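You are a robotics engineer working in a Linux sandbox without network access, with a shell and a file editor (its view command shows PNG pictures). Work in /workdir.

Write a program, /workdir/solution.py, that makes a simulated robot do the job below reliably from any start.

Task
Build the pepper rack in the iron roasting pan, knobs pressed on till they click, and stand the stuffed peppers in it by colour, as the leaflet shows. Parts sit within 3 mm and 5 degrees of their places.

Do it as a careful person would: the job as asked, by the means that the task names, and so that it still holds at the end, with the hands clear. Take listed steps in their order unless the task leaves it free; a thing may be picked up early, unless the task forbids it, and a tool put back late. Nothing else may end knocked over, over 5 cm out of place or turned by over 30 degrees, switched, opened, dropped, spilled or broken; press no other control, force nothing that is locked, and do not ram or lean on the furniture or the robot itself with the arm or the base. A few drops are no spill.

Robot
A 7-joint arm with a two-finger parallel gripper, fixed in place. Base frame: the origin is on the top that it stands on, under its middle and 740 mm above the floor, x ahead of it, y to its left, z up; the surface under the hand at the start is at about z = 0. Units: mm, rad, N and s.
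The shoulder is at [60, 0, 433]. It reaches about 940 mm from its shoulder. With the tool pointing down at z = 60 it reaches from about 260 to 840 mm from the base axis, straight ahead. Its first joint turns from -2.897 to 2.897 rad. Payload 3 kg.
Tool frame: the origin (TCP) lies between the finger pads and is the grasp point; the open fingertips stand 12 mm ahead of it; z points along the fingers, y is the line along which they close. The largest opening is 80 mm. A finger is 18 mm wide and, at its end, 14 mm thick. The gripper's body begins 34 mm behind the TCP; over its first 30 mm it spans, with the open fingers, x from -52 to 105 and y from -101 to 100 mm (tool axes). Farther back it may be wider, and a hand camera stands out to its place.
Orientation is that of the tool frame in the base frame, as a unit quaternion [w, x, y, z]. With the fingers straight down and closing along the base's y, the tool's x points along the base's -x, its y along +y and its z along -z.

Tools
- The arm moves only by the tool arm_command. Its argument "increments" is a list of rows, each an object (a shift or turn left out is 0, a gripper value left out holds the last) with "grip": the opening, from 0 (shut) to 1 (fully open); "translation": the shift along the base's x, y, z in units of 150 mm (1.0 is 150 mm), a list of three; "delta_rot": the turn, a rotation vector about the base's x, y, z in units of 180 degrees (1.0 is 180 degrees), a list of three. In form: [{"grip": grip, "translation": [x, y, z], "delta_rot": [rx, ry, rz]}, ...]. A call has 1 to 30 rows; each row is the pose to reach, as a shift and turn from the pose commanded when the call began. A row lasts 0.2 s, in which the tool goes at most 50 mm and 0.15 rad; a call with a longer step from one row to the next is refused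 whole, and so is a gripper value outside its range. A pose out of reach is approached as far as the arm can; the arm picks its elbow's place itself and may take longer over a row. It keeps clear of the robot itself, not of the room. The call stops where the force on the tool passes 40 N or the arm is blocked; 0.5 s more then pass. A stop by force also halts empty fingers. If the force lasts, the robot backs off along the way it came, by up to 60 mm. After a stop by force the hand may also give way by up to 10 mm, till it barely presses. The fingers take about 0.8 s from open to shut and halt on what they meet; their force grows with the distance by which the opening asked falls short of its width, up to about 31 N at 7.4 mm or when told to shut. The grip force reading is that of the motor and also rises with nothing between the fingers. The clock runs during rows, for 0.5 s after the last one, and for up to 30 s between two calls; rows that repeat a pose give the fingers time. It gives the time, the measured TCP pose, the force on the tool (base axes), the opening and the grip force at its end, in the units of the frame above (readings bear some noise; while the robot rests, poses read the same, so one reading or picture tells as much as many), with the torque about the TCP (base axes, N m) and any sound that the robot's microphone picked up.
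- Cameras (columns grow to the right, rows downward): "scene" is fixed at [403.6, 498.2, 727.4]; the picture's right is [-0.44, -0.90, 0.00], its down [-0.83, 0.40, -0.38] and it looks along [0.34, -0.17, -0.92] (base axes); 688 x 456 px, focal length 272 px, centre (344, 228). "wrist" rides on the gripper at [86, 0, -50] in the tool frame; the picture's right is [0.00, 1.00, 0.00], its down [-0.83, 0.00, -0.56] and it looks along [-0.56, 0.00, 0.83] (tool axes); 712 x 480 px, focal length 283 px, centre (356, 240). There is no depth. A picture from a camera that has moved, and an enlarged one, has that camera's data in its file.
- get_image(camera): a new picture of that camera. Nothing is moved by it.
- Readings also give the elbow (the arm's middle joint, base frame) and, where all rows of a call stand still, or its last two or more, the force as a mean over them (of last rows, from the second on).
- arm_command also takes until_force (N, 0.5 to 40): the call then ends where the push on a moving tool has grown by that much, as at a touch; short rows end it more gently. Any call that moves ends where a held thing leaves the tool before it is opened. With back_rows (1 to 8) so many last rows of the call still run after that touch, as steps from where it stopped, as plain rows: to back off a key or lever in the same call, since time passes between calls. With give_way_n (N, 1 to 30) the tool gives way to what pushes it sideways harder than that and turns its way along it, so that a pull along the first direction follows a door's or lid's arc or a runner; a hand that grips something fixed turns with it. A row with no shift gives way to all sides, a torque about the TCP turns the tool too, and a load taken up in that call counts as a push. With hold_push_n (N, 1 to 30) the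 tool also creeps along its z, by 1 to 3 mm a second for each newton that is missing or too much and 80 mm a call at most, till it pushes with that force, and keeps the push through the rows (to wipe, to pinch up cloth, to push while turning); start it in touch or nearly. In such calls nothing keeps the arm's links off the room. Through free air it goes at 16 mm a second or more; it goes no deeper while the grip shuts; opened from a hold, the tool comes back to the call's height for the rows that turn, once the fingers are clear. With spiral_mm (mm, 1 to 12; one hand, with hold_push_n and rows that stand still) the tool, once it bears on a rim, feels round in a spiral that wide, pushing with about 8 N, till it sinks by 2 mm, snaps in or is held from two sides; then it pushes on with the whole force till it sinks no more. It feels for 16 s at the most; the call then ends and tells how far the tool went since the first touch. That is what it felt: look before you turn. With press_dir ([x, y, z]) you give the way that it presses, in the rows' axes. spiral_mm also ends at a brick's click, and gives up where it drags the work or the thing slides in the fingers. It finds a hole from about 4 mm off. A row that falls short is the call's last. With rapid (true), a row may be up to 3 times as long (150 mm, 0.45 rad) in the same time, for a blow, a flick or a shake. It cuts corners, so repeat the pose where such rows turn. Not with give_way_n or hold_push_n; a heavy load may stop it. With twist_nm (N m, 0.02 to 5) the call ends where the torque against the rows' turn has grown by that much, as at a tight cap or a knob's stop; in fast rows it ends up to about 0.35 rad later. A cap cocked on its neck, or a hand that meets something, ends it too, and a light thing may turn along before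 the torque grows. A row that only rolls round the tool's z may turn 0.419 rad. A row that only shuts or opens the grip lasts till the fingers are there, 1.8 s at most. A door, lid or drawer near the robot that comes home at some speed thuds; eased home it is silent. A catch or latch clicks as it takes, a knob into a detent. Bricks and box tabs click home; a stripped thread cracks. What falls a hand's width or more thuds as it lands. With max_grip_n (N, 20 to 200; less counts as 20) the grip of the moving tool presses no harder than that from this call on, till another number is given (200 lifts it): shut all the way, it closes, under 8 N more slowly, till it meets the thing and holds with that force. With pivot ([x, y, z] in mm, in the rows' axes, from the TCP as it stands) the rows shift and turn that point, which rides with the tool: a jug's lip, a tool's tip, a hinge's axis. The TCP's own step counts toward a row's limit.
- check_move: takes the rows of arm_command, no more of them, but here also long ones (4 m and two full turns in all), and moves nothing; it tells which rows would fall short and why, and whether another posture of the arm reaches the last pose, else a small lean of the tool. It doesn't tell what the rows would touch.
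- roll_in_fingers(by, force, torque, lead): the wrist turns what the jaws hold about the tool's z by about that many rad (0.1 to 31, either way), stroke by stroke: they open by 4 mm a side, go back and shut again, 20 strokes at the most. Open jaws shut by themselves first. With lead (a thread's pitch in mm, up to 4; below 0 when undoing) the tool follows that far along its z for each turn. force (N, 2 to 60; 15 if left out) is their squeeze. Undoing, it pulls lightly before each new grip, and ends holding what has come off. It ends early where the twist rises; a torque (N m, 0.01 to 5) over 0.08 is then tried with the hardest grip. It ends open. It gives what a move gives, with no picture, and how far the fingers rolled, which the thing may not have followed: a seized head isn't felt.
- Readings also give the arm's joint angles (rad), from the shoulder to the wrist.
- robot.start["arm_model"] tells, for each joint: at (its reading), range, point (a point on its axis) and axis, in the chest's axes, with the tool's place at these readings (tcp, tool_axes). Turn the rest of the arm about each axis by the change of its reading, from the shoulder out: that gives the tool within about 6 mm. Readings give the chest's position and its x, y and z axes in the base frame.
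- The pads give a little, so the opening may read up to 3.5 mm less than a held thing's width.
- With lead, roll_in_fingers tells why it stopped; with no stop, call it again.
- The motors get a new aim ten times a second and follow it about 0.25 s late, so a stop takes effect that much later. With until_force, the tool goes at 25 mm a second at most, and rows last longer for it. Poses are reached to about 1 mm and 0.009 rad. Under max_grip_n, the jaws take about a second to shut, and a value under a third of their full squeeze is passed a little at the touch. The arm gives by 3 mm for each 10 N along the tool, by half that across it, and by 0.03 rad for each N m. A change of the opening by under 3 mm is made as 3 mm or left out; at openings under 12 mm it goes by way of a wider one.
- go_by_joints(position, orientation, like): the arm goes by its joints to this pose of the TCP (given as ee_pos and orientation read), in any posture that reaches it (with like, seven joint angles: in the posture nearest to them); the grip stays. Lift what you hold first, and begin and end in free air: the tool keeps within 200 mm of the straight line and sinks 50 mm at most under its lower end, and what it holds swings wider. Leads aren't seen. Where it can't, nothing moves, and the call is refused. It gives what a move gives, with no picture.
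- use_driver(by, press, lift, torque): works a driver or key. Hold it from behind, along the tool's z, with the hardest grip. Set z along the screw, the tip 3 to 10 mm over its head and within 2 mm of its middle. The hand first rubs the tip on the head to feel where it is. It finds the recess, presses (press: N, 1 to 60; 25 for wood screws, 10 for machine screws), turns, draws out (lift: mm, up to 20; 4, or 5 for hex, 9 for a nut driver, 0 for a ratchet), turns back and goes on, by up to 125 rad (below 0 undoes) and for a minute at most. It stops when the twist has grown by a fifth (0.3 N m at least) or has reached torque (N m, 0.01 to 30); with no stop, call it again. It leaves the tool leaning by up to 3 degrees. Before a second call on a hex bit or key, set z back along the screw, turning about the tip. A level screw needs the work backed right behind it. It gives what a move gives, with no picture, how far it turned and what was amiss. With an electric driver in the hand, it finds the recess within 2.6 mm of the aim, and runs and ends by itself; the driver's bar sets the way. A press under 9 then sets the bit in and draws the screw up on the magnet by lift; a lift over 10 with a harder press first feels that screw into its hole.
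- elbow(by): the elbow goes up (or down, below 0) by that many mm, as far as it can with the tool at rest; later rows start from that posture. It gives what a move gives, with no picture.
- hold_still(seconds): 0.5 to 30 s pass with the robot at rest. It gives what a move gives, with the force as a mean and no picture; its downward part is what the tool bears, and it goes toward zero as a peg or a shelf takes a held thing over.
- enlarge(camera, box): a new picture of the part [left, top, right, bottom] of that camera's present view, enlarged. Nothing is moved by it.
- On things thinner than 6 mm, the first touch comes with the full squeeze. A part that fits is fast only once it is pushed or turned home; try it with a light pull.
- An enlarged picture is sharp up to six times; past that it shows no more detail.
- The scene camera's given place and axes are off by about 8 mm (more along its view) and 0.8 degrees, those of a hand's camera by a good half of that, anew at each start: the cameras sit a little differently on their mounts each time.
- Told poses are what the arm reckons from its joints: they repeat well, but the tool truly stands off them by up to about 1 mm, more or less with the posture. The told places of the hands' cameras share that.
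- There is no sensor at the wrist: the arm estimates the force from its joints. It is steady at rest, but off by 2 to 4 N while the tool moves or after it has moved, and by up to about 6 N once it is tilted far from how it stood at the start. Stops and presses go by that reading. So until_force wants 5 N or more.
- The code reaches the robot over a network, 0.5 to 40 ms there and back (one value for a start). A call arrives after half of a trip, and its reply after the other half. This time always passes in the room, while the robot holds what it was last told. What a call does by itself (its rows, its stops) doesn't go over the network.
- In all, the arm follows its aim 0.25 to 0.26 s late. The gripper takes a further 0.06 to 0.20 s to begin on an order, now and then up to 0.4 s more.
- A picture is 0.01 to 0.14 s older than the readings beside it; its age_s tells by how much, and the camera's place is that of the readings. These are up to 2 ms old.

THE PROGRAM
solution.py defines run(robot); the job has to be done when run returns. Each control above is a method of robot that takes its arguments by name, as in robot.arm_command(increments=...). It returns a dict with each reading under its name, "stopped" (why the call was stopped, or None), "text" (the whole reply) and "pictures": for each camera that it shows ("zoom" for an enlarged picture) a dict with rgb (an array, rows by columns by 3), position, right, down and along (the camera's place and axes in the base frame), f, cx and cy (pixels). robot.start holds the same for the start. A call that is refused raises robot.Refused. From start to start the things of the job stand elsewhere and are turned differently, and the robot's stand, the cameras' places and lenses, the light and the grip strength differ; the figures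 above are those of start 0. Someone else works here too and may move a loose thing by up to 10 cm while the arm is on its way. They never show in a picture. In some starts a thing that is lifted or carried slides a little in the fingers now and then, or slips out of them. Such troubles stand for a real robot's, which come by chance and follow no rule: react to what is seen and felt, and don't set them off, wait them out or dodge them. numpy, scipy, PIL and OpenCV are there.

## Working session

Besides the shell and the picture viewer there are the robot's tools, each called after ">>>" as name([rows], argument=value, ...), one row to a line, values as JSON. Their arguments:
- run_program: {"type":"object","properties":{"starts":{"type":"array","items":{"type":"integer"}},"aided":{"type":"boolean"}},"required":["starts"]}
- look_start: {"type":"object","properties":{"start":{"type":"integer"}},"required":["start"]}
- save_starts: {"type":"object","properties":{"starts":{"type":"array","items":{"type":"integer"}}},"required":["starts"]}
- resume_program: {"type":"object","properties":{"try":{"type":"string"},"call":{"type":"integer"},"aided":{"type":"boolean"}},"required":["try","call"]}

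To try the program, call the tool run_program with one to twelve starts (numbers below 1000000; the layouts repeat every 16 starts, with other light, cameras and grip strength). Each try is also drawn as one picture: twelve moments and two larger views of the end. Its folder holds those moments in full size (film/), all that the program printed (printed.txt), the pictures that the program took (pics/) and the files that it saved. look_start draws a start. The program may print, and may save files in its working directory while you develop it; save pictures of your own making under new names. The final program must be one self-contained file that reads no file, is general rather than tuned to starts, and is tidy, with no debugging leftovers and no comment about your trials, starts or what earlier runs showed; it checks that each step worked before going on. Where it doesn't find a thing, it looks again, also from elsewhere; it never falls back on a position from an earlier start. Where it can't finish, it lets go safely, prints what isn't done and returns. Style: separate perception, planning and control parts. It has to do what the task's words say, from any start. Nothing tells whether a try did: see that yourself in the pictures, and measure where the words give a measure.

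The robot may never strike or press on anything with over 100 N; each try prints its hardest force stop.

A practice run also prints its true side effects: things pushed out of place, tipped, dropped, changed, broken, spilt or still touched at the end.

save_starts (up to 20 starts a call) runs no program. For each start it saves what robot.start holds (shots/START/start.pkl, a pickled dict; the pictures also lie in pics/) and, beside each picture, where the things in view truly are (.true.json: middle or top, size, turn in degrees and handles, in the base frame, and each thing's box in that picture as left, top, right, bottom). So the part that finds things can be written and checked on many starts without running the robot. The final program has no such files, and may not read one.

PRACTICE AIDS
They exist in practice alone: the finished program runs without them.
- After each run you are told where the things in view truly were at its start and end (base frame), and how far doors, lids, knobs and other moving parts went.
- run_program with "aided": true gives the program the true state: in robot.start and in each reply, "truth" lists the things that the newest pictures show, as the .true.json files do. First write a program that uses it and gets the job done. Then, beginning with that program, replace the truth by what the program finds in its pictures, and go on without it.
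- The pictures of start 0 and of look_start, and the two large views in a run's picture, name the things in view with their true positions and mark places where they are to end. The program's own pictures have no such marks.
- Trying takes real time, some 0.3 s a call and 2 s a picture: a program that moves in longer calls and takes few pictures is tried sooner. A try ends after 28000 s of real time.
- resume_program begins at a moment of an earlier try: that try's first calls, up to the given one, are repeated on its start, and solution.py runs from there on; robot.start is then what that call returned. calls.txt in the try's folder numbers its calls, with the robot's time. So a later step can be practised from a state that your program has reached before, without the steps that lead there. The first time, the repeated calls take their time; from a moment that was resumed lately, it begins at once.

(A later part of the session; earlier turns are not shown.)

```bash
cd /workdir && cat src/40_planning.py src/50_control.py
```

```text
# ======================================================================================= planning

SHOULDER = np.array([60.0, 0.0])
CEILING = 260.0
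ROW_SHIFT, ROW_TURN = 44.0, 0.135


def polar(pose):
    """A tool pose, or a stack of them, as azimuth, radius, height, heading from the azimuth, lean and roll.
    The heading is counted within the last joint's range."""
    offset = pose[..., :2, 3] - SHOULDER
    azimuth = np.arctan2(offset[..., 1], offset[..., 0])
    heading, lean, roll = tool_angles(pose)
    return np.stack([azimuth, norm(offset, axis=-1), pose[..., 2, 3], wrap(heading - azimuth, np.pi / 4), lean, roll], -1)


def from_polar(values):
    azimuth, radius, height, heading, lean, roll = np.asarray(values, float).T
    position = np.stack([SHOULDER[0] + radius * np.cos(azimuth), SHOULDER[1] + radius * np.sin(azimuth), height], -1)
    return tool_pose(position, azimuth + heading, lean, roll)


def sweep(corners, density=1):
    """Tool poses, a row apart, along arcs about the shoulder through these polar corners."""
    poses = []
    for start, end in zip(corners, corners[1:]):
        fine = from_polar(np.linspace(start, end, 41))
        rows = np.r_[0, np.cumsum(np.maximum(norm(np.diff(fine[:, :3, 3], axis=0), axis=1) / ROW_SHIFT,
                                             norm(turn_between(fine[:-1], fine[1:]), axis=1) / ROW_TURN))]
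        if rows[-1] > 1e-3:
            stations = np.linspace(0, rows[-1], int(np.ceil(rows[-1] * density)) + 1)[1:]
            shares = np.interp(np.r_[stations, rows[-1]], rows, np.linspace(0, 1, 41))
            poses += list(from_polar(start + shares[:, None] * (end - start)))
    return np.array(poses) if poses else from_polar(corners[-1:])


class Kinematics:
    """The arm's chain of joints, from the model that comes with the start."""

    def __init__(self, start):
        model, chest = start["arm_model"], np.asarray(start["chest position"])
        self.zero = np.array(model["at"])
        self.low, self.high = np.array(model["range"]).T + [[0.02], [-0.02]]
        self.low[3] = 0.52
        self.points = np.array(model["point"]) + chest
        self.axes = np.array(model["axis"]) / norm(model["axis"], axis=1, keepdims=True)
        self.tool = frame(model["tcp"] + chest, Rotation.from_matrix(np.transpose(model["tool_axes"])).as_rotvec())

    def forward(self, angles):
        """The tool's poses, and points on the joints' axes with these axes, for a stack of postures."""
        carried = np.tile(np.eye(4), (len(angles), 1, 1))
        points, axes = [], []
        for point, axis, turns in zip(self.points, self.axes, (angles - self.zero).T):
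            points.append(carried[:, :3, :3] @ point + carried[:, :3, 3])
            axes.append(carried[:, :3, :3] @ axis)
            joint = np.tile(np.eye(4), (len(angles), 1, 1))
            joint[:, :3, :3] = Rotation.from_rotvec(turns[:, None] * axis).as_matrix()
            joint[:, :3, 3] = point - joint[:, :3, :3] @ point
            carried = carried @ joint
        return carried @ self.tool, np.stack(points, 1), np.stack(axes, 1)

    def solve(self, poses):
        """Postures with the elbow up for a stack of tool poses, and which of the poses they reach."""
        azimuth, _, _, heading, _, _ = polar(poses).T
        angles = np.tile([0, 0.4, 0, 2.2, 0, 0.5, 0], (len(poses), 1)).astype(float)
        angles[:, 0], angles[:, 6] = azimuth, -heading
        mobility = np.array([1, 1, 0.15, 1, 0.6, 1, 1])
        for _ in range(30):
            angles = np.clip(angles, self.low, self.high)
            tool, points, axes = self.forward(angles)
            error = np.c_[(poses - tool)[:, :3, 3] / 300, turn_between(tool, poses)]
            jacobian = np.concatenate([np.cross(axes, tool[:, None, :3, 3] - points) / 300, axes], 2) * mobility[:, None]
            jacobian[(angles <= self.low) | (angles >= self.high)] *= 0.3
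            gram = np.swapaxes(jacobian, 1, 2) @ jacobian + 3e-4 * np.eye(6)
            step = (jacobian @ np.linalg.solve(gram, error[..., None]))[..., 0] * mobility
            angles = angles + step / np.maximum(1, np.abs(step).max(1, keepdims=True) / 0.4)
        return np.clip(angles, self.low, self.high), (norm(error, axis=1) < 0.004) & (np.abs(angles[:, 2]) < 0.9)


def clearance(points, blocks, enough=20.0):
    """For each set in a stack of point sets, its least distance from the blocks, up to `enough`."""
    least = np.full(points.shape[:2], enough)
    for block in blocks:
        extent = np.abs(block.pose[:3, :3]) @ block.half + enough
        near = np.nonzero(points[..., 2] < block.pose[2, 3] + extent[2])
        candidates = points[near]
        inside = (np.abs(candidates[:, :2] - block.pose[:2, 3]) < extent[:2]).all(1)
        near = near[0][inside], near[1][inside]
        least[near] = np.minimum(least[near], block.distance(candidates[inside]))
    return least.min(1)


@dataclass
class Transfer:
    """One move of a part: where it goes, how it is held, and the tool's poses at both ends."""
    part: Thing
    spot: Spot
    grasp: Grasp
    pick: np.ndarray
    place: np.ndarray
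    cost: float


class Planner:
    """Chooses grasps, viewpoints and routes that are in reach and clear of everything known."""

    def __init__(self, start, world):
        self.kinematics, self.world = Kinematics(start), world
        self.hand = np.concatenate([block.surface(15) for block in HAND])
        self.failures = Counter()

    def room(self, poses, opening, obstacles, load=None):
        """The spare room of the hand and its load at each pose."""
        fingers = np.concatenate([Block(*span).surface(7) for span in finger_spans(opening)])
        hand = transform(poses, self.hand)
        room = np.min([clearance(transform(poses, fingers), obstacles, 21) - 1, clearance(hand, obstacles, 26) - 6,
                       (clearance(hand, STAND, 46) - 6) / 2], axis=0)
        if load is not None:
            room = np.minimum(room, clearance(transform(poses, load), obstacles))
        return room

    def strain(self, poses, obstacles):
        """A cost for the arm's posture at each pose; infinite out of reach, or with the forearm against something."""
        angles, reached = self.kinematics.solve(poses)
        _, points, _ = self.kinematics.forward(angles)
        forearm = points[:, 4, None] + np.linspace(0, 0.6, 5)[:, None] * (points[:, 3] - points[:, 4])[:, None]
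        reached &= clearance(forearm, [block for block in obstacles if block not in STAND[1:]], 70) > 66
        spare = np.minimum(angles - self.kinematics.low, self.kinematics.high - angles).min(1)
        return np.where(reached, 1.5 * np.maximum(0, 1 - spare / 0.2) + 0.5 * np.abs(angles[:, 2]), np.inf)

    def cost(self, poses, opening, obstacles, hover=0.0, load=None, least_room=0.0):
        """How awkward each pose is, with the way down to it from `hover` above."""
        _, _, _, heading, lean, roll = polar(poses).T
        cost = np.where((np.abs(lean) < 1.75) & (np.abs(roll) < 0.6), 0.35 * np.abs(heading) + 2 * np.abs(roll), np.inf)
        fine = np.isfinite(cost)
        if fine.any():
            room = self.room(poses[fine], opening, obstacles, load)
            cost[fine] += np.where(room > least_room, 2.5 * np.maximum(0, 1 - room / 9) ** 2, np.inf)
        for height in {0.0, hover}:
            fine = np.isfinite(cost)
            if fine.any():
                cost[fine] += self.strain(raised(poses[fine], height), obstacles)
        return cost

    def cheapest(self, part, tools, openings, least_room):
        """Of the tool poses offered for each grasp, the best with its cost; grasps with none are left out."""
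        best, obstacles = {}, self.world.obstacles(part)
        for opening in set(openings.values()):
            grasps = [grasp for grasp in tools if openings[grasp] == opening]
            costs = self.cost(np.concatenate([tools[grasp] for grasp in grasps]), opening, obstacles, part.kind.hover,
                              least_room=least_room).reshape(len(grasps), -1)
            best.update({grasp: (tools[grasp][cost.argmin()], cost.min())
                         for grasp, cost in zip(grasps, costs) if np.isfinite(cost.min())})
        return best

    def picks(self, part, pose, grasps):
        """How a part at `pose` can be taken. The fingertips may just touch what a fallen part lies on."""
        found = self.cheapest(part, {grasp: pose @ part.kind.turns @ grasp.tool for grasp in grasps},
                              {grasp: grasp.opening for grasp in grasps}, -1.3)
        return {grasp: (tool, cost + grasp.cost + 2 * self.failures[grasp]) for grasp, (tool, cost) in found.items()}

    def places(self, part, spot, grasps):
        return self.cheapest(part, {grasp: grasp.placings(spot.poses, grasp.tool) for grasp in grasps},
                             {grasp: grasp.release for grasp in grasps}, -1.3 * (tilt_of(spot.pose) > 1))

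    @staticmethod
    def ways(part, picks, spot, places, extra=0.0):
        """The transfers that join these picks and places, best first."""
        return sorted((Transfer(part, spot, grasp, pick, places[grasp][0], cost + places[grasp][1] + extra)
                       for grasp, (pick, cost) in picks.items() if grasp in places), key=lambda way: way.cost)

    def transfers(self, parts, seats):
        """The ways to get one of these like, standing parts on towards its seat, best first. Parts and seats are
        paired so that all can be served, and an awkward seat goes first. A part that can't be taken straight
        to its seat is set down at a station, where it can be taken another way."""
        if not parts:
            return
        grasps = parts[0].kind.grasps
        picks = [self.picks(part, part.pose, grasps) for part in parts]
        places = [self.places(parts[0], seat, grasps) for seat in seats]
        table = [[self.ways(part, pick, seat, place) for seat, place in zip(seats, places)] for part, pick in zip(parts, picks)]
        costs = np.array([[ways[0].cost if ways else 1000.0 for ways in row] for row in table])
        awkward = [min((grasp.cost + cost for grasp, (_, cost) in place.items()), default=np.inf) for place in places]
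        for row, column in sorted(zip(*linear_sum_assignment(costs)), key=lambda pair: -awkward[pair[1]]):
            yield from table[row][column]
            for part, pick in zip(parts, picks):
                for station in self.stations(part):
                    if not station.bears(part) and self.picks(part, station.pose, places[column]):
                        yield from self.ways(part, pick, station, self.places(part, station, pick))

    def rescues(self, part, seats):
        """The ways to stand a fallen part up, best first: at once, or after laying it on a better bed."""
        grasps = part.kind.fallen.grasps
        picks = self.picks(part, part.pose, grasps)
        spots = self.havens(part, seats)
        ways = [way for spot in spots for way in self.ways(part, picks, spot, self.places(part, spot, picks))]
        if not picks or min((way.cost for way in ways), default=np.inf) < 10:
            return sorted(ways, key=lambda way: way.cost)
        places = [self.places(part, spot, grasps) for spot in spots]
        usable = [grasp for grasp in grasps if any(grasp in place for place in places)]
        for bed in self.beds(part):
            again = self.picks(part, bed.pose, usable)
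            onward = [way.cost for spot, place in zip(spots, places) for way in self.ways(part, again, spot, place)]
            if onward:
                ways += self.ways(part, picks, bed, self.places(part, bed, picks), min(onward))
        return sorted(ways, key=lambda way: way.cost)

    def placings(self, hold, spot):
        """The tool poses that put a held part on a spot, best first."""
        poses = hold.grasp.placings(spot.poses, inverse(hold.pose))
        cost = self.cost(poses, hold.grasp.release, self.world.obstacles(), spot.kind.hover, least_room=-3.0)
        return [poses[index] for index in np.argsort(cost) if np.isfinite(cost[index])]

    def vacant(self, part, spots):
        """Those of the spots where nothing else is in the part's way."""
        others = [block for thing in self.world.things(self.world.pan, part) for block in thing.blocks()]
        points = np.concatenate([block.surface(8) for block in part.kind.blocks])
        return [spot for spot in spots if clearance(transform(spot.pose, points)[None], others)[0] > 5]

    def board_spots(self, kind, stances):
        """Spots on the board, where the plate lay."""
        return [Spot(kind, self.world.board @ level(x, y) @ stance)
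                for x, y in ((0, -20), (-40, 15), (40, 15)) for stance in stances]

    def stations(self, part):
        """Free spots where a part can stand for a while."""
        world, kind = self.world, part.kind
        spots = [spot for spot in world.homes if spot.kind is kind]
        if kind is KNOB:
            spots = self.board_spots(kind, [np.eye(4)])
        if kind is LEG:
            on_floor = [(-50, 0), (50, 0)] + [(0, yaw) for yaw in np.radians(range(0, 180, 30))]
            spots = world.steps[0] + [Spot(LEG, level(x, 0, PAN_FLOOR, yaw), world.pan) for x, yaw in on_floor] + spots
        return self.vacant(part, spots)

    def havens(self, part, seats):
        """The spots where a fallen part can be stood up. A knob is pressed on only from a grasp of its own."""
        return list(dict.fromkeys(seats * (part.kind is not KNOB) + self.stations(part)))

    def beds(self, part):
        """Free spots where a part can be laid. A leg that lies on a slot or a holder has its pin in the open."""
        world, kind = self.world, part.kind
        if kind.fallen.lying is None:
            return []
        stances = [level(yaw=yaw) @ kind.fallen.lying for yaw in np.radians(range(0, 360, 30))]
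        if kind.round:
            return self.vacant(part, self.board_spots(kind, stances))
        tops = [(level(x, 0, z), world.pan) for x, z in ((-PIN_X, PAN_TOP), (PIN_X, PAN_TOP), (0, PAN_FLOOR))]
        tops += [(raised(spot.pose, HOLDER_HEIGHT), None) for spot in world.homes if spot.kind is LEG]
        return self.vacant(part, [Spot(LEG, top @ stance, owner) for top, owner in tops for stance in stances])

    def viewpoints(self, target, distance, mount, opening, load=None, leans=(5, -10, -25, -40)):
        """Tool poses from which the hand camera looks at a point, with their costs."""
        headings, leans = np.meshgrid(np.radians(np.arange(0, 360, 15)), np.radians(leans))
        poses = tool_pose((0, 0, 0), headings.ravel(), leans.ravel())
        poses[:, :3, 3] = target - transform(poses, transform(mount, [(0, -0.12 * distance, distance)]))[:, 0]
        cost = self.cost(poses, opening, self.world.obstacles(), load=load, least_room=15)
        return poses, np.where(poses[:, 2, 3] <= CEILING, cost, np.inf)

    def better_posture(self, pose, angles, opening, load=None):
        """The elbow drifts sideways in long moves. Gives the upright posture for this pose, if the arm is far
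        from it and the hand has room to change over."""
        (upright,), (reached,) = self.kinematics.solve(pose[None])
        if reached and abs(angles[2]) - abs(upright[2]) > 0.3:
            poses, _, _ = self.kinematics.forward(np.linspace(angles, upright, 7))
            if self.room(poses, opening, self.world.obstacles(), load=load).min() > 12:
                return upright
        return None

    def routes(self, start, goal, opening, load=None, left_out=None):
        """Clear ways from one pose to another, as rows: straight on, or over things and by an easy radius."""
        obstacles = self.world.obstacles(left_out)
        needed = min(15.0, self.room(np.array([start, goal]), opening, obstacles, load=load).min()) - 1.5
        first, last = polar(start), polar(goal)
        ways = [[first, last]]
        for rise in (0, 40, 90, 160):
            for radii in ((0, 2000), (300, 560), (340, 400)):
                upper = np.array([first, first, last, last])
                upper[:, 2] = min(max(first[2], last[2]) + rise, CEILING)
                upper[1:3, 1] = np.clip(upper[1:3, 1], *radii)
                ways += [[first, *upper, last], [first, *upper[1:3], last]]
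        for corners in ways:
            poses = sweep(corners, density=2)
            if self.room(poses, opening, obstacles, load=load).min() >= needed \
                    and np.isfinite(self.strain(poses, obstacles)[1:]).all():
                yield sweep(corners)


# ======================================================================================== control

def straight(start, end, step):
    """Rows along a straight line."""
    shift, turn = end[:3, 3] - start[:3, 3], turn_between(start, end)
    count = max(1, int(np.ceil(max(norm(shift) / step, norm(turn) / ROW_TURN * ROW_SHIFT / step))))
    poses = np.array([frame(turn=turn * row / count) @ start for row in range(1, count + 1)])
    poses[:, :3, 3] = start[:3, 3] + np.arange(1, count + 1)[:, None] / count * shift
    return poses


class Arm:
    """Moves the tool by absolute poses and keeps the latest readings."""

    def __init__(self, robot):
        self.robot, self.reading = robot, robot.start
        self.aim = self.pose
        self.sounds = []

    @property
    def pose(self):
        w, x, y, z = self.reading["orientation"]
        return frame(self.reading["ee_pos"], Rotation.from_quat([x, y, z, w]).as_rotvec())

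    @property
    def opening(self):
        return self.reading["gripper_width"]

    def heard(self, word):
        return any(word in sound for sound in self.sounds)

    def rows(self, poses):
        shifts, turns = (poses[:, :3, 3] - self.aim[:3, 3]) / 150, turn_between(self.aim, poses) / np.pi
        for previous, turn in zip(turns, turns[1:]):
            if previous @ turn < -0.3:
                turn -= 2 * turn / norm(turn)
        return [{"translation": shift.tolist(), "delta_rot": turn.tolist()} for shift, turn in zip(shifts, turns)]

    def note(self, reply):
        """Take in a reply; gives the reason why the move ended early, if it did."""
        self.reading = reply
        if reply.get("heard"):
            self.sounds.append(str(reply["heard"]))
        return reply["stopped"] or next((key for key in reply if key.startswith("out of reach")), None)

    def command(self, poses, opening=None, **options):
        """Run rows, in as many calls as they need; gives the reason why they ended early, if they did."""
        for batch in np.array_split(poses, (len(poses) + 21) // 22):
            rows = self.rows(batch)
            if opening is not None:
                rows[0]["grip"] = float(np.clip(opening / 80, 0, 1))
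            ended = self.note(self.robot.arm_command(increments=rows, **options))
            if ended:
                self.aim = self.pose
                return ended
            self.aim = batch[-1]
        if norm(self.aim[:3, 3] - self.pose[:3, 3]) > 2.5:
            self.aim = self.pose
        return None

    def follow(self, poses, opening=None):
        ended = self.command(poses, opening)
        if ended:
            raise Setback(f"a move ended early: {ended[:90]}")

    def slide(self, goal, step=25.0):
        poses = straight(self.aim, goal, step)
        self.follow(np.concatenate([poses, poses[-1:]]))

    def touch(self, goal, force, step=4.0):
        """Go slowly towards a pose till the push has grown by `force`; tells whether it did."""
        start = self.aim
        ended = self.command(straight(start, goal, step), until_force=force)
        if ended and "force" not in ended:
            raise Setback(f"a slow move ended early: {ended[:90]}")
        if ended:
            way = (goal - start)[:3, 3]
            self.aim = goal.copy()
            self.aim[:3, 3] = start[:3, 3] + way * ((self.pose - start)[:3, 3] @ way) / (way @ way)
        return bool(ended)

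    def feel_in(self, force):
        """Bear down on what has been met, and feel round for the way in."""
        self.command(np.array([self.aim] * 3), hold_push_n=force, spiral_mm=5.0, press_dir=[0, 0, -1])
        self.aim = self.pose

    def align(self, goal):
        """Take out the small error with which poses are reached."""
        for _ in range(2):
            shift, turn = (goal - self.pose)[:3, 3], turn_between(self.pose, goal)
            if norm(shift[:2]) < 0.3 and norm(turn) < 0.004:
                return
            aim = frame(turn=turn) @ self.aim
            aim[:3, 3] = self.aim[:3, 3] + shift
            self.slide(aim, 10)

    def grip(self, opening, squeeze=200.0):
        self.command(self.aim[None], opening, max_grip_n=squeeze)

    def can_follow(self, poses):
        some = np.unique(np.linspace(0, len(poses) - 1, 30).round().astype(int))
        return "fall short" not in self.robot.check_move(increments=self.rows(poses[some]))["text"]

    def take_posture(self, angles):
        """Swing the elbow round to another posture that holds the tool where it is."""
        x, y, z, w = Rotation.from_matrix(self.aim[:3, :3]).as_quat()
        try:
            reply = self.robot.go_by_joints(position=self.aim[:3, 3].tolist(), orientation=[w, x, y, z],
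                                            like=angles.tolist())
        except self.robot.Refused:
            return
        if self.note(reply):
            self.aim = self.pose


class Mover:
    """Takes the hand, with what it holds, from place to place."""

    def __init__(self, arm, planner, world):
        self.arm, self.planner, self.world = arm, planner, world

    @property
    def load(self):
        return None if self.world.hold is None else self.world.hold.points()

    def mend_posture(self):
        arm = self.arm
        angles = self.planner.better_posture(arm.aim, np.array(arm.reading["joint angles"]), arm.opening, self.load)
        if angles is not None:
            arm.take_posture(angles)

    def travel(self, goal, opening=None):
        """Go to a pose, in stretches between which the posture is mended; tells whether there was a way."""
        arm = self.arm
        for _ in range(6):
            self.mend_posture()
            for route in islice(self.planner.routes(arm.aim, goal, max(arm.opening, opening or 0), self.load), 8):
                swing = np.abs(polar(route)[:, 0] - polar(arm.aim)[0])
                stretch = route[swing < 0.9] if swing.max() > 1.3 else route
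                if arm.can_follow(stretch):
                    break
            else:
                return False
            arm.follow(stretch, opening)
            if len(stretch) == len(route):
                self.mend_posture()
                return True
        return False

    def rise(self, height):
        """Go straight up to a height, and outwards as well where the robot's own body is in the way."""
        arm = self.arm
        for outward in (0, 8, 16, 30):
            goal = from_polar(polar(arm.aim) + (0, outward, max(0, height - arm.aim[2, 3]), 0, 0, 0))
            ended = arm.command(straight(arm.aim, goal, 12 if outward else 25))
            if not ended:
                return
            if not ended.startswith("out of reach"):
                break
        raise Setback(f"the hand could not rise: {ended[:90]}")


class Eyes:
    """Takes pictures with the hand camera."""

    def __init__(self, robot, arm):
        self.robot, self.arm = robot, arm
        picture = robot.start["pictures"]["wrist"]
        tool = frame(robot.start["ee_pos"],
                     Rotation.from_matrix(np.transpose(robot.start["arm_model"]["tool_axes"])).as_rotvec())
        self.told_mount = inverse(tool) @ camera_pose(picture)
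        self.camera = Camera(self.told_mount)
        self.whole = View(picture, self.camera, tool)

    def look(self, points=None, screens=()):
        """A view, enlarged on these points where that helps, less the fingers and the screens."""
        size = np.array(self.whole.mask.shape[::-1])
        zoom = 1.0
        if points is not None:
            self.whole.carrier = self.arm.pose
            pixels = np.clip(self.whole.project(points), 0, size)
            low, high = pixels.min(0) - 25, pixels.max(0) + 25
            zoom = min(3.0, (size / (high - low)).min())
        if zoom < 1.2:
            picture = self.robot.get_image(camera="wrist")["pictures"]["wrist"]
        else:
            half = size / zoom / 2
            middle = np.clip((low + high) / 2, half, size - half)
            picture = self.robot.enlarge(camera="wrist", box=np.r_[middle - half, middle + half].tolist())["pictures"]["zoom"]
        # The camera's axes are told more finely than the tool's.
        tool = camera_pose(picture) @ inverse(self.told_mount)
        tool[:3, 3] = self.arm.pose[:3, 3]
        fingers = [transform(tool, box_corners(*span)) for span in finger_spans(self.arm.opening)]
        return View(picture, self.camera, tool).without(fingers + list(screens))
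```

```bash
cd /workdir && cat src/60_job.py
```

```text
# ======================================================================================== the job

SCANS = [(65, 20, -25, -70), (80, 42, 0, -45), (55, 10, -35, -80)]
SIDES = [(0, -15), (75, -25), (-60, -25), (130, -25)]


class Scout:
    """Takes the hand camera round, and keeps the world up to date with what it shows."""

    def __init__(self, eyes, mover, planner, world):
        self.eyes, self.mover, self.planner, self.world = eyes, mover, planner, world
        self.arm = mover.arm
        self.searches = 0

    def look(self, thing=None):
        """A view from where the hand is, enlarged on a thing."""
        hold = self.world.hold
        carried = [] if hold is None else [transform(self.arm.pose @ hold.pose, piece) for piece in hold.part.kind.pieces]
        return self.eyes.look(None if thing is None else np.concatenate(thing.pieces()), carried)

    def views_of(self, target, sides, distance=240.0, thing=None):
        """Views of a point. Each side is a wished heading, from the way that the arm points, and lean (degrees)."""
        views = []
        poses, cost = self.planner.viewpoints(target, distance, self.eyes.camera.mount, self.arm.opening, self.mover.load)
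        _, _, _, headings, leans, _ = np.degrees(polar(poses).T)
        for heading, lean in sides:
            wished = cost + np.abs(headings - heading) / 30 + np.abs(leans - lean) / 20
            for index in np.argsort(wished)[:4]:
                if np.isfinite(wished[index]) and self.mover.travel(poses[index]):
                    views.append(self.look(thing))
                    cost[index] = np.inf
                    break
        return views

    def scan(self, azimuths):
        """Views of the whole table, from high up and close to the robot."""
        start = polar(self.arm.aim)
        azimuths = np.radians(azimuths) * (1 if start[0] > 0 else -1)
        stops = [(azimuth, 340, CEILING, 0, 0, 0) for azimuth in azimuths]
        stops += [(azimuth, 320, CEILING, 0, np.radians(-25), 0) for azimuth in azimuths[::-1]]
        corners, views = [start, np.r_[start[:2], CEILING, start[3:]], np.r_[start[0], 340, CEILING, start[3:]]], []
        for stop in np.array(stops):
            self.arm.follow(sweep(corners + [stop]))
            views.append(self.look())
            corners = [stop]
        return views

    def single(self, kind, views, centre, radius, mount_freedom=FIXED):
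        """Find the one large thing of its kind. The fit may correct the camera's mount."""
        for thing, result in find(kind, views, self.world, centre, radius, mount_freedom=mount_freedom):
            self.eyes.camera.mount = self.eyes.camera.mount @ result.mount_error
            return thing
        raise Setback(f"the {kind.name} was not found")

    def calibrate(self, plate, far_views):
        """Work out how the camera sits from near and far views of the plate's holes; gives the near ones."""
        views = self.views_of(plate.middle, [(-70, -25), (-20, 5), (20, -40), (70, -10), (120, -25)], 225.0)
        result, _ = locate(plate, views + far_views, self.world, 9, MOUNT_ERROR)
        if len(views) < 3 or result.support < 0.85:
            raise Setback("the hand camera could not be calibrated on the plate")
        self.eyes.camera.mount = self.eyes.camera.mount @ result.mount_error
        plate.pose = result.pose
        return views

    def survey(self, azimuths):
        """Find all the things of the job afresh."""
        world = self.world
        world.forget()
        self.eyes.camera.mount = self.eyes.told_mount
        views = self.scan(azimuths)
        world.set_pan(self.single(PAN, views, (250, 0), 620, MOUNT_ERROR))
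        plate = self.single(PLATE, views, world.pan.middle, 520, MOUNT_ERROR)
        world.leaflet = self.single(LEAFLET, views, world.pan.middle, 340)
        world.add(plate)
        near_views = self.calibrate(plate, views)
        legs = self.gather(LEG, plate.middle, 260, near_views)
        world.set_board(plate, legs[0])
        self.gather(KNOB, plate.middle, 260, near_views)
        self.find_pan_again()
        peppers = find(PEPPER, views, world, world.pan.middle, 520, len(ALL_HOLES))
        if not peppers:
            raise Setback("the peppers were not found")
        self.gather(PEPPER, np.median([pepper.middle for pepper, _ in peppers], axis=0), 200)

    def gather(self, kind, centre, radius, views=()):
        """Find the standing parts of a kind round a place, from more and more sides. The missing ones are lost."""
        world, centre = self.world, np.r_[centre[:2], 30]
        steps = [step for step in world.steps if step[0].kind is kind]
        for side in SIDES:
            missing = sum(map(len, steps)) - len(world.supply(kind))
            if missing:
                views = views or self.views_of(centre, [side], 260.0)
                for part, _ in find(kind, views, world, centre, radius, missing):
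                    world.add(part)
                views = ()
        if not world.supply(kind):
            raise Setback(f"no {kind.name} was found")
        for step in steps:
            for seat in step[len(world.supply(kind, step[0].colour)):]:
                world.lose(Thing(kind, level(*world.supply(kind)[0].pose[:3, 3]), seat.colour))
        return world.supply(kind)

    def confirm(self, thing, views, slack=4.0):
        """Tells whether the views show a thing where it is believed to be, and sharpens that belief."""
        pose = recognise(thing, views, self.world, slack) if views else None
        if pose is not None:
            self.world.move(thing, pose)
        return pose is not None

    def find_pan_again(self):
        world, pan = self.world, self.world.pan
        for side in SIDES:
            views = self.views_of(pan.middle, [side], 270.0)
            if self.confirm(pan, views, 10):
                return
            for moved, _ in find(PAN, views, World(), pan.middle, 130) if views else []:
                world.move(pan, min(moved.pose @ PAN.turns, key=lambda pose: norm(turn_between(pose, pan.pose))))
                if self.confirm(pan, views):
                    return
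        raise Setback("the pan was not found again")

    def find_lost(self):
        """Search for each lost part round the place where it was, and then all over the table."""
        world, searched = self.world, []
        while part := next((part for part in world.lost if part not in searched), None):
            searched.append(part)
            self.searches += 1
            centre = np.r_[part.middle[:2], 30]
            sides = np.add(SIDES[:3], (25 * (self.searches % 3), 0))
            views = self.views_of(centre, sides, 250.0)
            found = self.pick_out(part, views, centre, 140, 100)
            if self.check_neighbours(centre, views) and not found:
                found = self.pick_out(part, views, centre, 140, 100)
            if not found and not self.pick_out(part, self.scan(SCANS[self.searches % 3]), centre, 520, 45):
                print(f"A {part.name} was not found.")

    def pick_out(self, part, views, centre, radius, ceiling):
        """Look closely at the likeliest places of a lost part in these views; tells whether it was at one."""
        def standing():
            found = find(part.kind, views, self.world, centre, radius, 2)
            return [thing.pose for thing, _ in found if thing.colour == part.colour]

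        def fallen():
            return find_fallen(part, views, self.world, centre, radius, ceiling)[:3]

        for pose in (pose for finder in (standing, fallen) if views for pose in finder()):
            guess = Thing(part.kind, pose, part.colour)
            if self.examine(guess):
                self.world.regain(part, guess.pose)
                return True
        return False

    def examine(self, part):
        """Tells whether close views from three sides show a part about where it is guessed to be, and fits it."""
        views = self.views_of(part.middle, SIDES[:3], 210.0, part)
        if len(views) < 2:
            return False
        if part.kind is PEPPER and part.upright and self.confirm(part, views):
            return True
        result, clearness = refit(part, views, self.world, 5.0)
        part.pose = result.pose
        apart = all(norm(part.middle - other.middle) > 12 for other in self.world.things() if other.kind is part.kind)
        return apart and result.support > 0.6 and result.doubt < 1 and clearness > 0.2

    def check_neighbours(self, centre, views):
        """Loose parts that should show in these views and don't are lost too; tells whether any are."""
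        world = self.world
        gone = [part for part in world.loose if norm(part.middle - centre) < 160 and not self.confirm(part, views)
                and any(view.without(world.screens(part), part.middle[2]).shows(part.middle) for view in views)]
        for part in gone:
            world.lose(part)
        return bool(gone)

    def measure_hold(self):
        """See how the part lies in the fingers now."""
        hold = self.world.hold
        view = self.eyes.look(transform(self.arm.pose @ hold.pose, np.concatenate(hold.part.kind.pieces)))
        result = fit_in_hand(hold, view)
        if result.support > 0.55:
            hold.pose = inverse(view.carrier) @ result.pose


class Job:
    """The leaflet's steps, each checked and, after a setback, tried again."""

    PATIENCE = 14

    def __init__(self, robot):
        self.world = World()
        self.arm = Arm(robot)
        self.planner = Planner(robot.start, self.world)
        self.mover = Mover(self.arm, self.planner, self.world)
        self.scout = Scout(Eyes(robot, self.arm), self.mover, self.planner, self.world)

    def run(self):
        world = self.world
        self.prepare()
        attempts, most_built, troubled = 0, 0, bool(world.lost)
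        while attempts < self.PATIENCE:
            attempts += 1
            try:
                if troubled:
                    self.recover()
                troubled = False
                if not world.open_seats():
                    return self.review([seat for seat in world.built if seat.kind.round])
                self.advance(world.open_seats())
            except Setback as setback:
                troubled = True
                print(f"Setback: {setback}.")
            if len(world.built) > most_built:
                attempts, most_built = 0, len(world.built)
        raise Setback("too many attempts brought no progress")

    def prepare(self):
        for azimuths in SCANS:
            try:
                return self.scout.survey(azimuths)
            except Setback as setback:
                print(f"Setback: {setback}.")
        raise Setback("not all of the things were found")

    def advance(self, seats):
        """Bring one part to one of these seats, or a stage nearer to it. Fallen parts come first."""
        planner, kind = self.planner, seats[0].kind
        parts = self.world.supply(kind, seats[0].colour)
        if not parts:
            raise Setback(f"there is no {seats[0].colour or 'other'} {kind.name}")
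        for part, seat in ((part, seat) for part in parts for seat in seats if kind is KNOB and seat.bears(part, 20)):
            return self.press_again(part, seat)
        rescues = (way for part in parts if not part.upright for way in planner.rescues(part, seats)[:12])
        transfers = islice(planner.transfers([part for part in parts if part.upright], seats), 20)
        transfer = next(filter(self.approach, chain(rescues, transfers)), None)
        if transfer is None:
            raise Setback(f"no way was found to move a {parts[0].name}")
        self.take(transfer)
        top = self.arm.aim[2, 3] + kind.hover
        self.arm.slide(raised(self.arm.aim, 24), 8)
        self.mover.rise(top)
        self.deliver(transfer.spot, seats)

    def press_again(self, knob, seat):
        """Press on a knob that is on its pin already, and may be fast there."""
        transfer = next(filter(self.approach, islice(self.planner.transfers([knob], [seat]), 4)), None)
        if transfer is None:
            raise Setback("no way was found to press the knob on")
        self.take(transfer)
        self.arm.sounds.clear()
        self.arm.touch(raised(self.arm.aim, -25), KNOB.push, 3)
        self.press()
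        self.let_go(seat, True)

    def approach(self, transfer):
        """Go to above a part, and tell whether the whole of its transfer can be made from there."""
        part, grasp = transfer.part, transfer.grasp
        above, over = raised(transfer.pick, part.kind.hover), raised(transfer.place, part.kind.hover)
        load = Hold(part, grasp, inverse(transfer.pick) @ part.pose).points()
        onward = next(self.planner.routes(above, over, grasp.width, load, part), None)
        return (onward is not None and self.mover.travel(above, grasp.opening)
                and self.arm.can_follow(np.concatenate([straight(above, transfer.pick, 6), straight(transfer.pick, above, 6)]))
                and self.arm.can_follow(np.concatenate([onward, straight(over, transfer.place, 20)])))

    def take(self, transfer):
        """From above a part, look at it once more, go down and grip it."""
        arm, world, part, grasp = self.arm, self.world, transfer.part, transfer.grasp
        part.pose = transfer.pick @ inverse(grasp.tool)
        if not self.scout.confirm(part, [self.scout.look(part)]):
            self.planner.failures[grasp] += 1
            world.lose(part)
            raise Setback(f"the {part.name} is not where it was")
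        pick = part.pose @ grasp.tool
        arm.slide(raised(pick, 28))
        arm.align(raised(pick, 28))
        if arm.touch(raised(arm.aim, -28), 8.0):
            arm.slide(raised(arm.aim, 0.5))
        reached = (arm.pose - pick)[2, 3] < 4
        if reached:
            arm.grip(0, part.kind.squeeze)
        if not reached or abs(arm.opening - grasp.width) > 3:
            arm.grip(grasp.opening)
            self.planner.failures[grasp] += 1
            world.lose(part)
            raise Setback(f"the fingers did not get hold of the {part.name}")
        world.loose.remove(part)
        world.hold = Hold(part, grasp, inverse(arm.pose) @ part.pose)

    def deliver(self, wished, seats):
        """Put the held part on the wished spot, else on one of the seats, else where it can be taken afresh."""
        planner, part, grasp = self.planner, self.world.hold.part, self.world.hold.grasp
        if part.kind is KNOB and grasp not in KNOB.grasps:
            seats = []
        misfits = 0
        for spot in dict.fromkeys([wished] * bool(wished) + seats + planner.stations(part) + planner.beds(part)):
            while misfits < (2 if spot in seats or spot is wished else 4) and self.hover_over(spot):
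                if self.lower_onto(spot, spot in seats, misfits > 0):
                    return self.let_go(spot, spot in seats)
                misfits += 1
                print(f"Setback: the {part.name} did not go home.")
        raise Setback(f"the {part.name} could not be put down")

    def placing(self, spot):
        """The tool pose nearest to the present one that puts the held part on a spot."""
        hold = self.world.hold
        poses = hold.grasp.placings(spot.poses, inverse(hold.pose))
        return min(poses, key=lambda pose: norm(turn_between(pose, self.arm.aim)))

    def hover_over(self, spot):
        """Bring the held part over a spot, and see to it that both are where they are believed to be."""
        world, scout = self.world, self.scout
        for _ in range(4):
            places = self.planner.placings(world.hold, spot)[:3]
            if not any(self.mover.travel(raised(place, spot.kind.hover)) for place in places):
                return False
            planned = self.placing(spot)
            self.check_hold()
            scout.measure_hold()
            if spot.owner is world.pan and not scout.confirm(world.pan, [scout.look(world.pan)]):
                back = self.arm.aim
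                scout.find_pan_again()
                if not self.mover.travel(back):
                    continue
            place = self.placing(spot)
            if norm((place - planned)[:3, 3]) < 4 and norm(turn_between(planned, place)) < 0.05:
                return True
        return False

    def lower_onto(self, spot, is_seat, feel):
        """Lower the held part; tells whether it went home. If not, it is raised again."""
        arm, kind, lifted = self.arm, spot.kind, self.world.hold.grasp.lift > 0
        place = self.placing(spot)
        near = raised(place, kind.lead)
        arm.slide(near)
        arm.align(near)
        arm.sounds.clear()
        touched = arm.touch(raised(arm.aim, -kind.lead - (0 if lifted else 10)), kind.push, 3)
        if touched and feel and is_seat and kind is not PEPPER and (arm.pose - place)[2, 3] > kind.home_gap:
            arm.feel_in(kind.push)
        home = (touched or lifted) and (arm.pose - place)[2, 3] < kind.home_gap
        if kind is KNOB and is_seat:
            home = touched and (home or feel) and self.press()
        self.check_hold()
        if not home:
            self.mover.rise(place[2, 3] + kind.hover)
        return home

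    def press(self):
        """Press the held knob down, harder and harder; tells whether it clicked."""
        arm = self.arm
        for force in (22, 32):
            if not arm.heard("snap"):
                arm.touch(raised(arm.aim, -10), force, 1)
        return arm.heard("snap")

    def let_go(self, spot, is_seat):
        """Open the fingers, rise, and look whether the part has stayed as it should."""
        arm, world, scout = self.arm, self.world, self.scout
        part, grasp = world.hold.part, world.hold.grasp
        arm.grip(grasp.release)
        part.pose, world.hold = spot.pose, None
        settles = grasp.slant is not None or not part.upright
        if is_seat and not settles:
            world.built[spot] = part
        else:
            world.loose.append(part)
        top = arm.aim[2, 3] + part.kind.hover
        arm.slide(raised(arm.aim, 20), 10)
        self.mover.rise(top)
        if settles:
            world.lose(part)
            scout.find_lost()
        elif is_seat and not self.stands_right(spot, [scout.look(world.pan)]):
            self.review([spot])

    def stands_right(self, seat, views):
        part = self.world.built[seat]
        self.scout.confirm(self.world.pan, views)
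        pose = recognise(part, views, self.world) if views else None
        return pose is not None and norm((pose - seat.pose)[:2, 3]) < 3.5

    def review(self, seats):
        """Look at built parts from other sides; those that no view shows in their seats are lost."""
        for side in SIDES[:3]:
            if seats:
                views = self.scout.views_of(np.mean([seat.pose[:3, 3] for seat in seats], axis=0) + (0, 0, 30), [side],
                                            thing=self.world.pan)
                seats = [seat for seat in seats if not self.stands_right(seat, views)]
        for seat in seats:
            self.world.lose(self.world.built[seat])
        if seats:
            raise Setback(f"a {seats[0].kind.name} does not stand in its place")

    def check_hold(self):
        hold = self.world.hold
        if hold is not None and self.arm.opening < hold.grasp.width - 5:
            raise Setback(f"the {hold.part.name} slipped out of the fingers")

    def recover(self):
        """After a setback: get clear, put down the part if it is still held, and search for what is lost."""
        arm, world, hold = self.arm, self.world, self.world.hold
        if hold is not None:
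            arm.grip(0, hold.part.kind.squeeze)
            if arm.opening < hold.grasp.width - 5:
                hold.part.pose, world.hold = arm.pose @ hold.pose, None
                world.lose(hold.part)
        self.mover.rise(max(arm.aim[2, 3], 150))
        self.scout.find_pan_again()
        if world.hold is not None:
            self.deliver(None, world.open_seats())
        self.scout.find_lost()

    def give_up(self):
        """Set down what is held, take the hand clear and tell what is left."""
        arm, world = self.arm, self.world
        try:
            if world.hold is not None:
                arm.touch(raised(arm.aim, -arm.aim[2, 3]), 6.0)
                arm.grip(world.hold.grasp.release)
            self.mover.rise(max(arm.aim[2, 3], 180))
        except Setback as setback:
            print(f"The hand is not clear: {setback}.")
        for step, (kind, colour, seats) in zip(world.steps or [[]] * len(STEPS), STEPS):
            left = len(seats) - sum(seat in world.built for seat in step)
            if left:
                print(f"Not done: {left} x {Thing(kind, None, colour).name}.")


def run(robot):
    job = Job(robot)
    try:
        job.run()
        print("The rack is built and the peppers stand in it.")
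    except (Setback, robot.Refused) as reason:
        print(f"Giving up: {reason}.")
        job.give_up()
```

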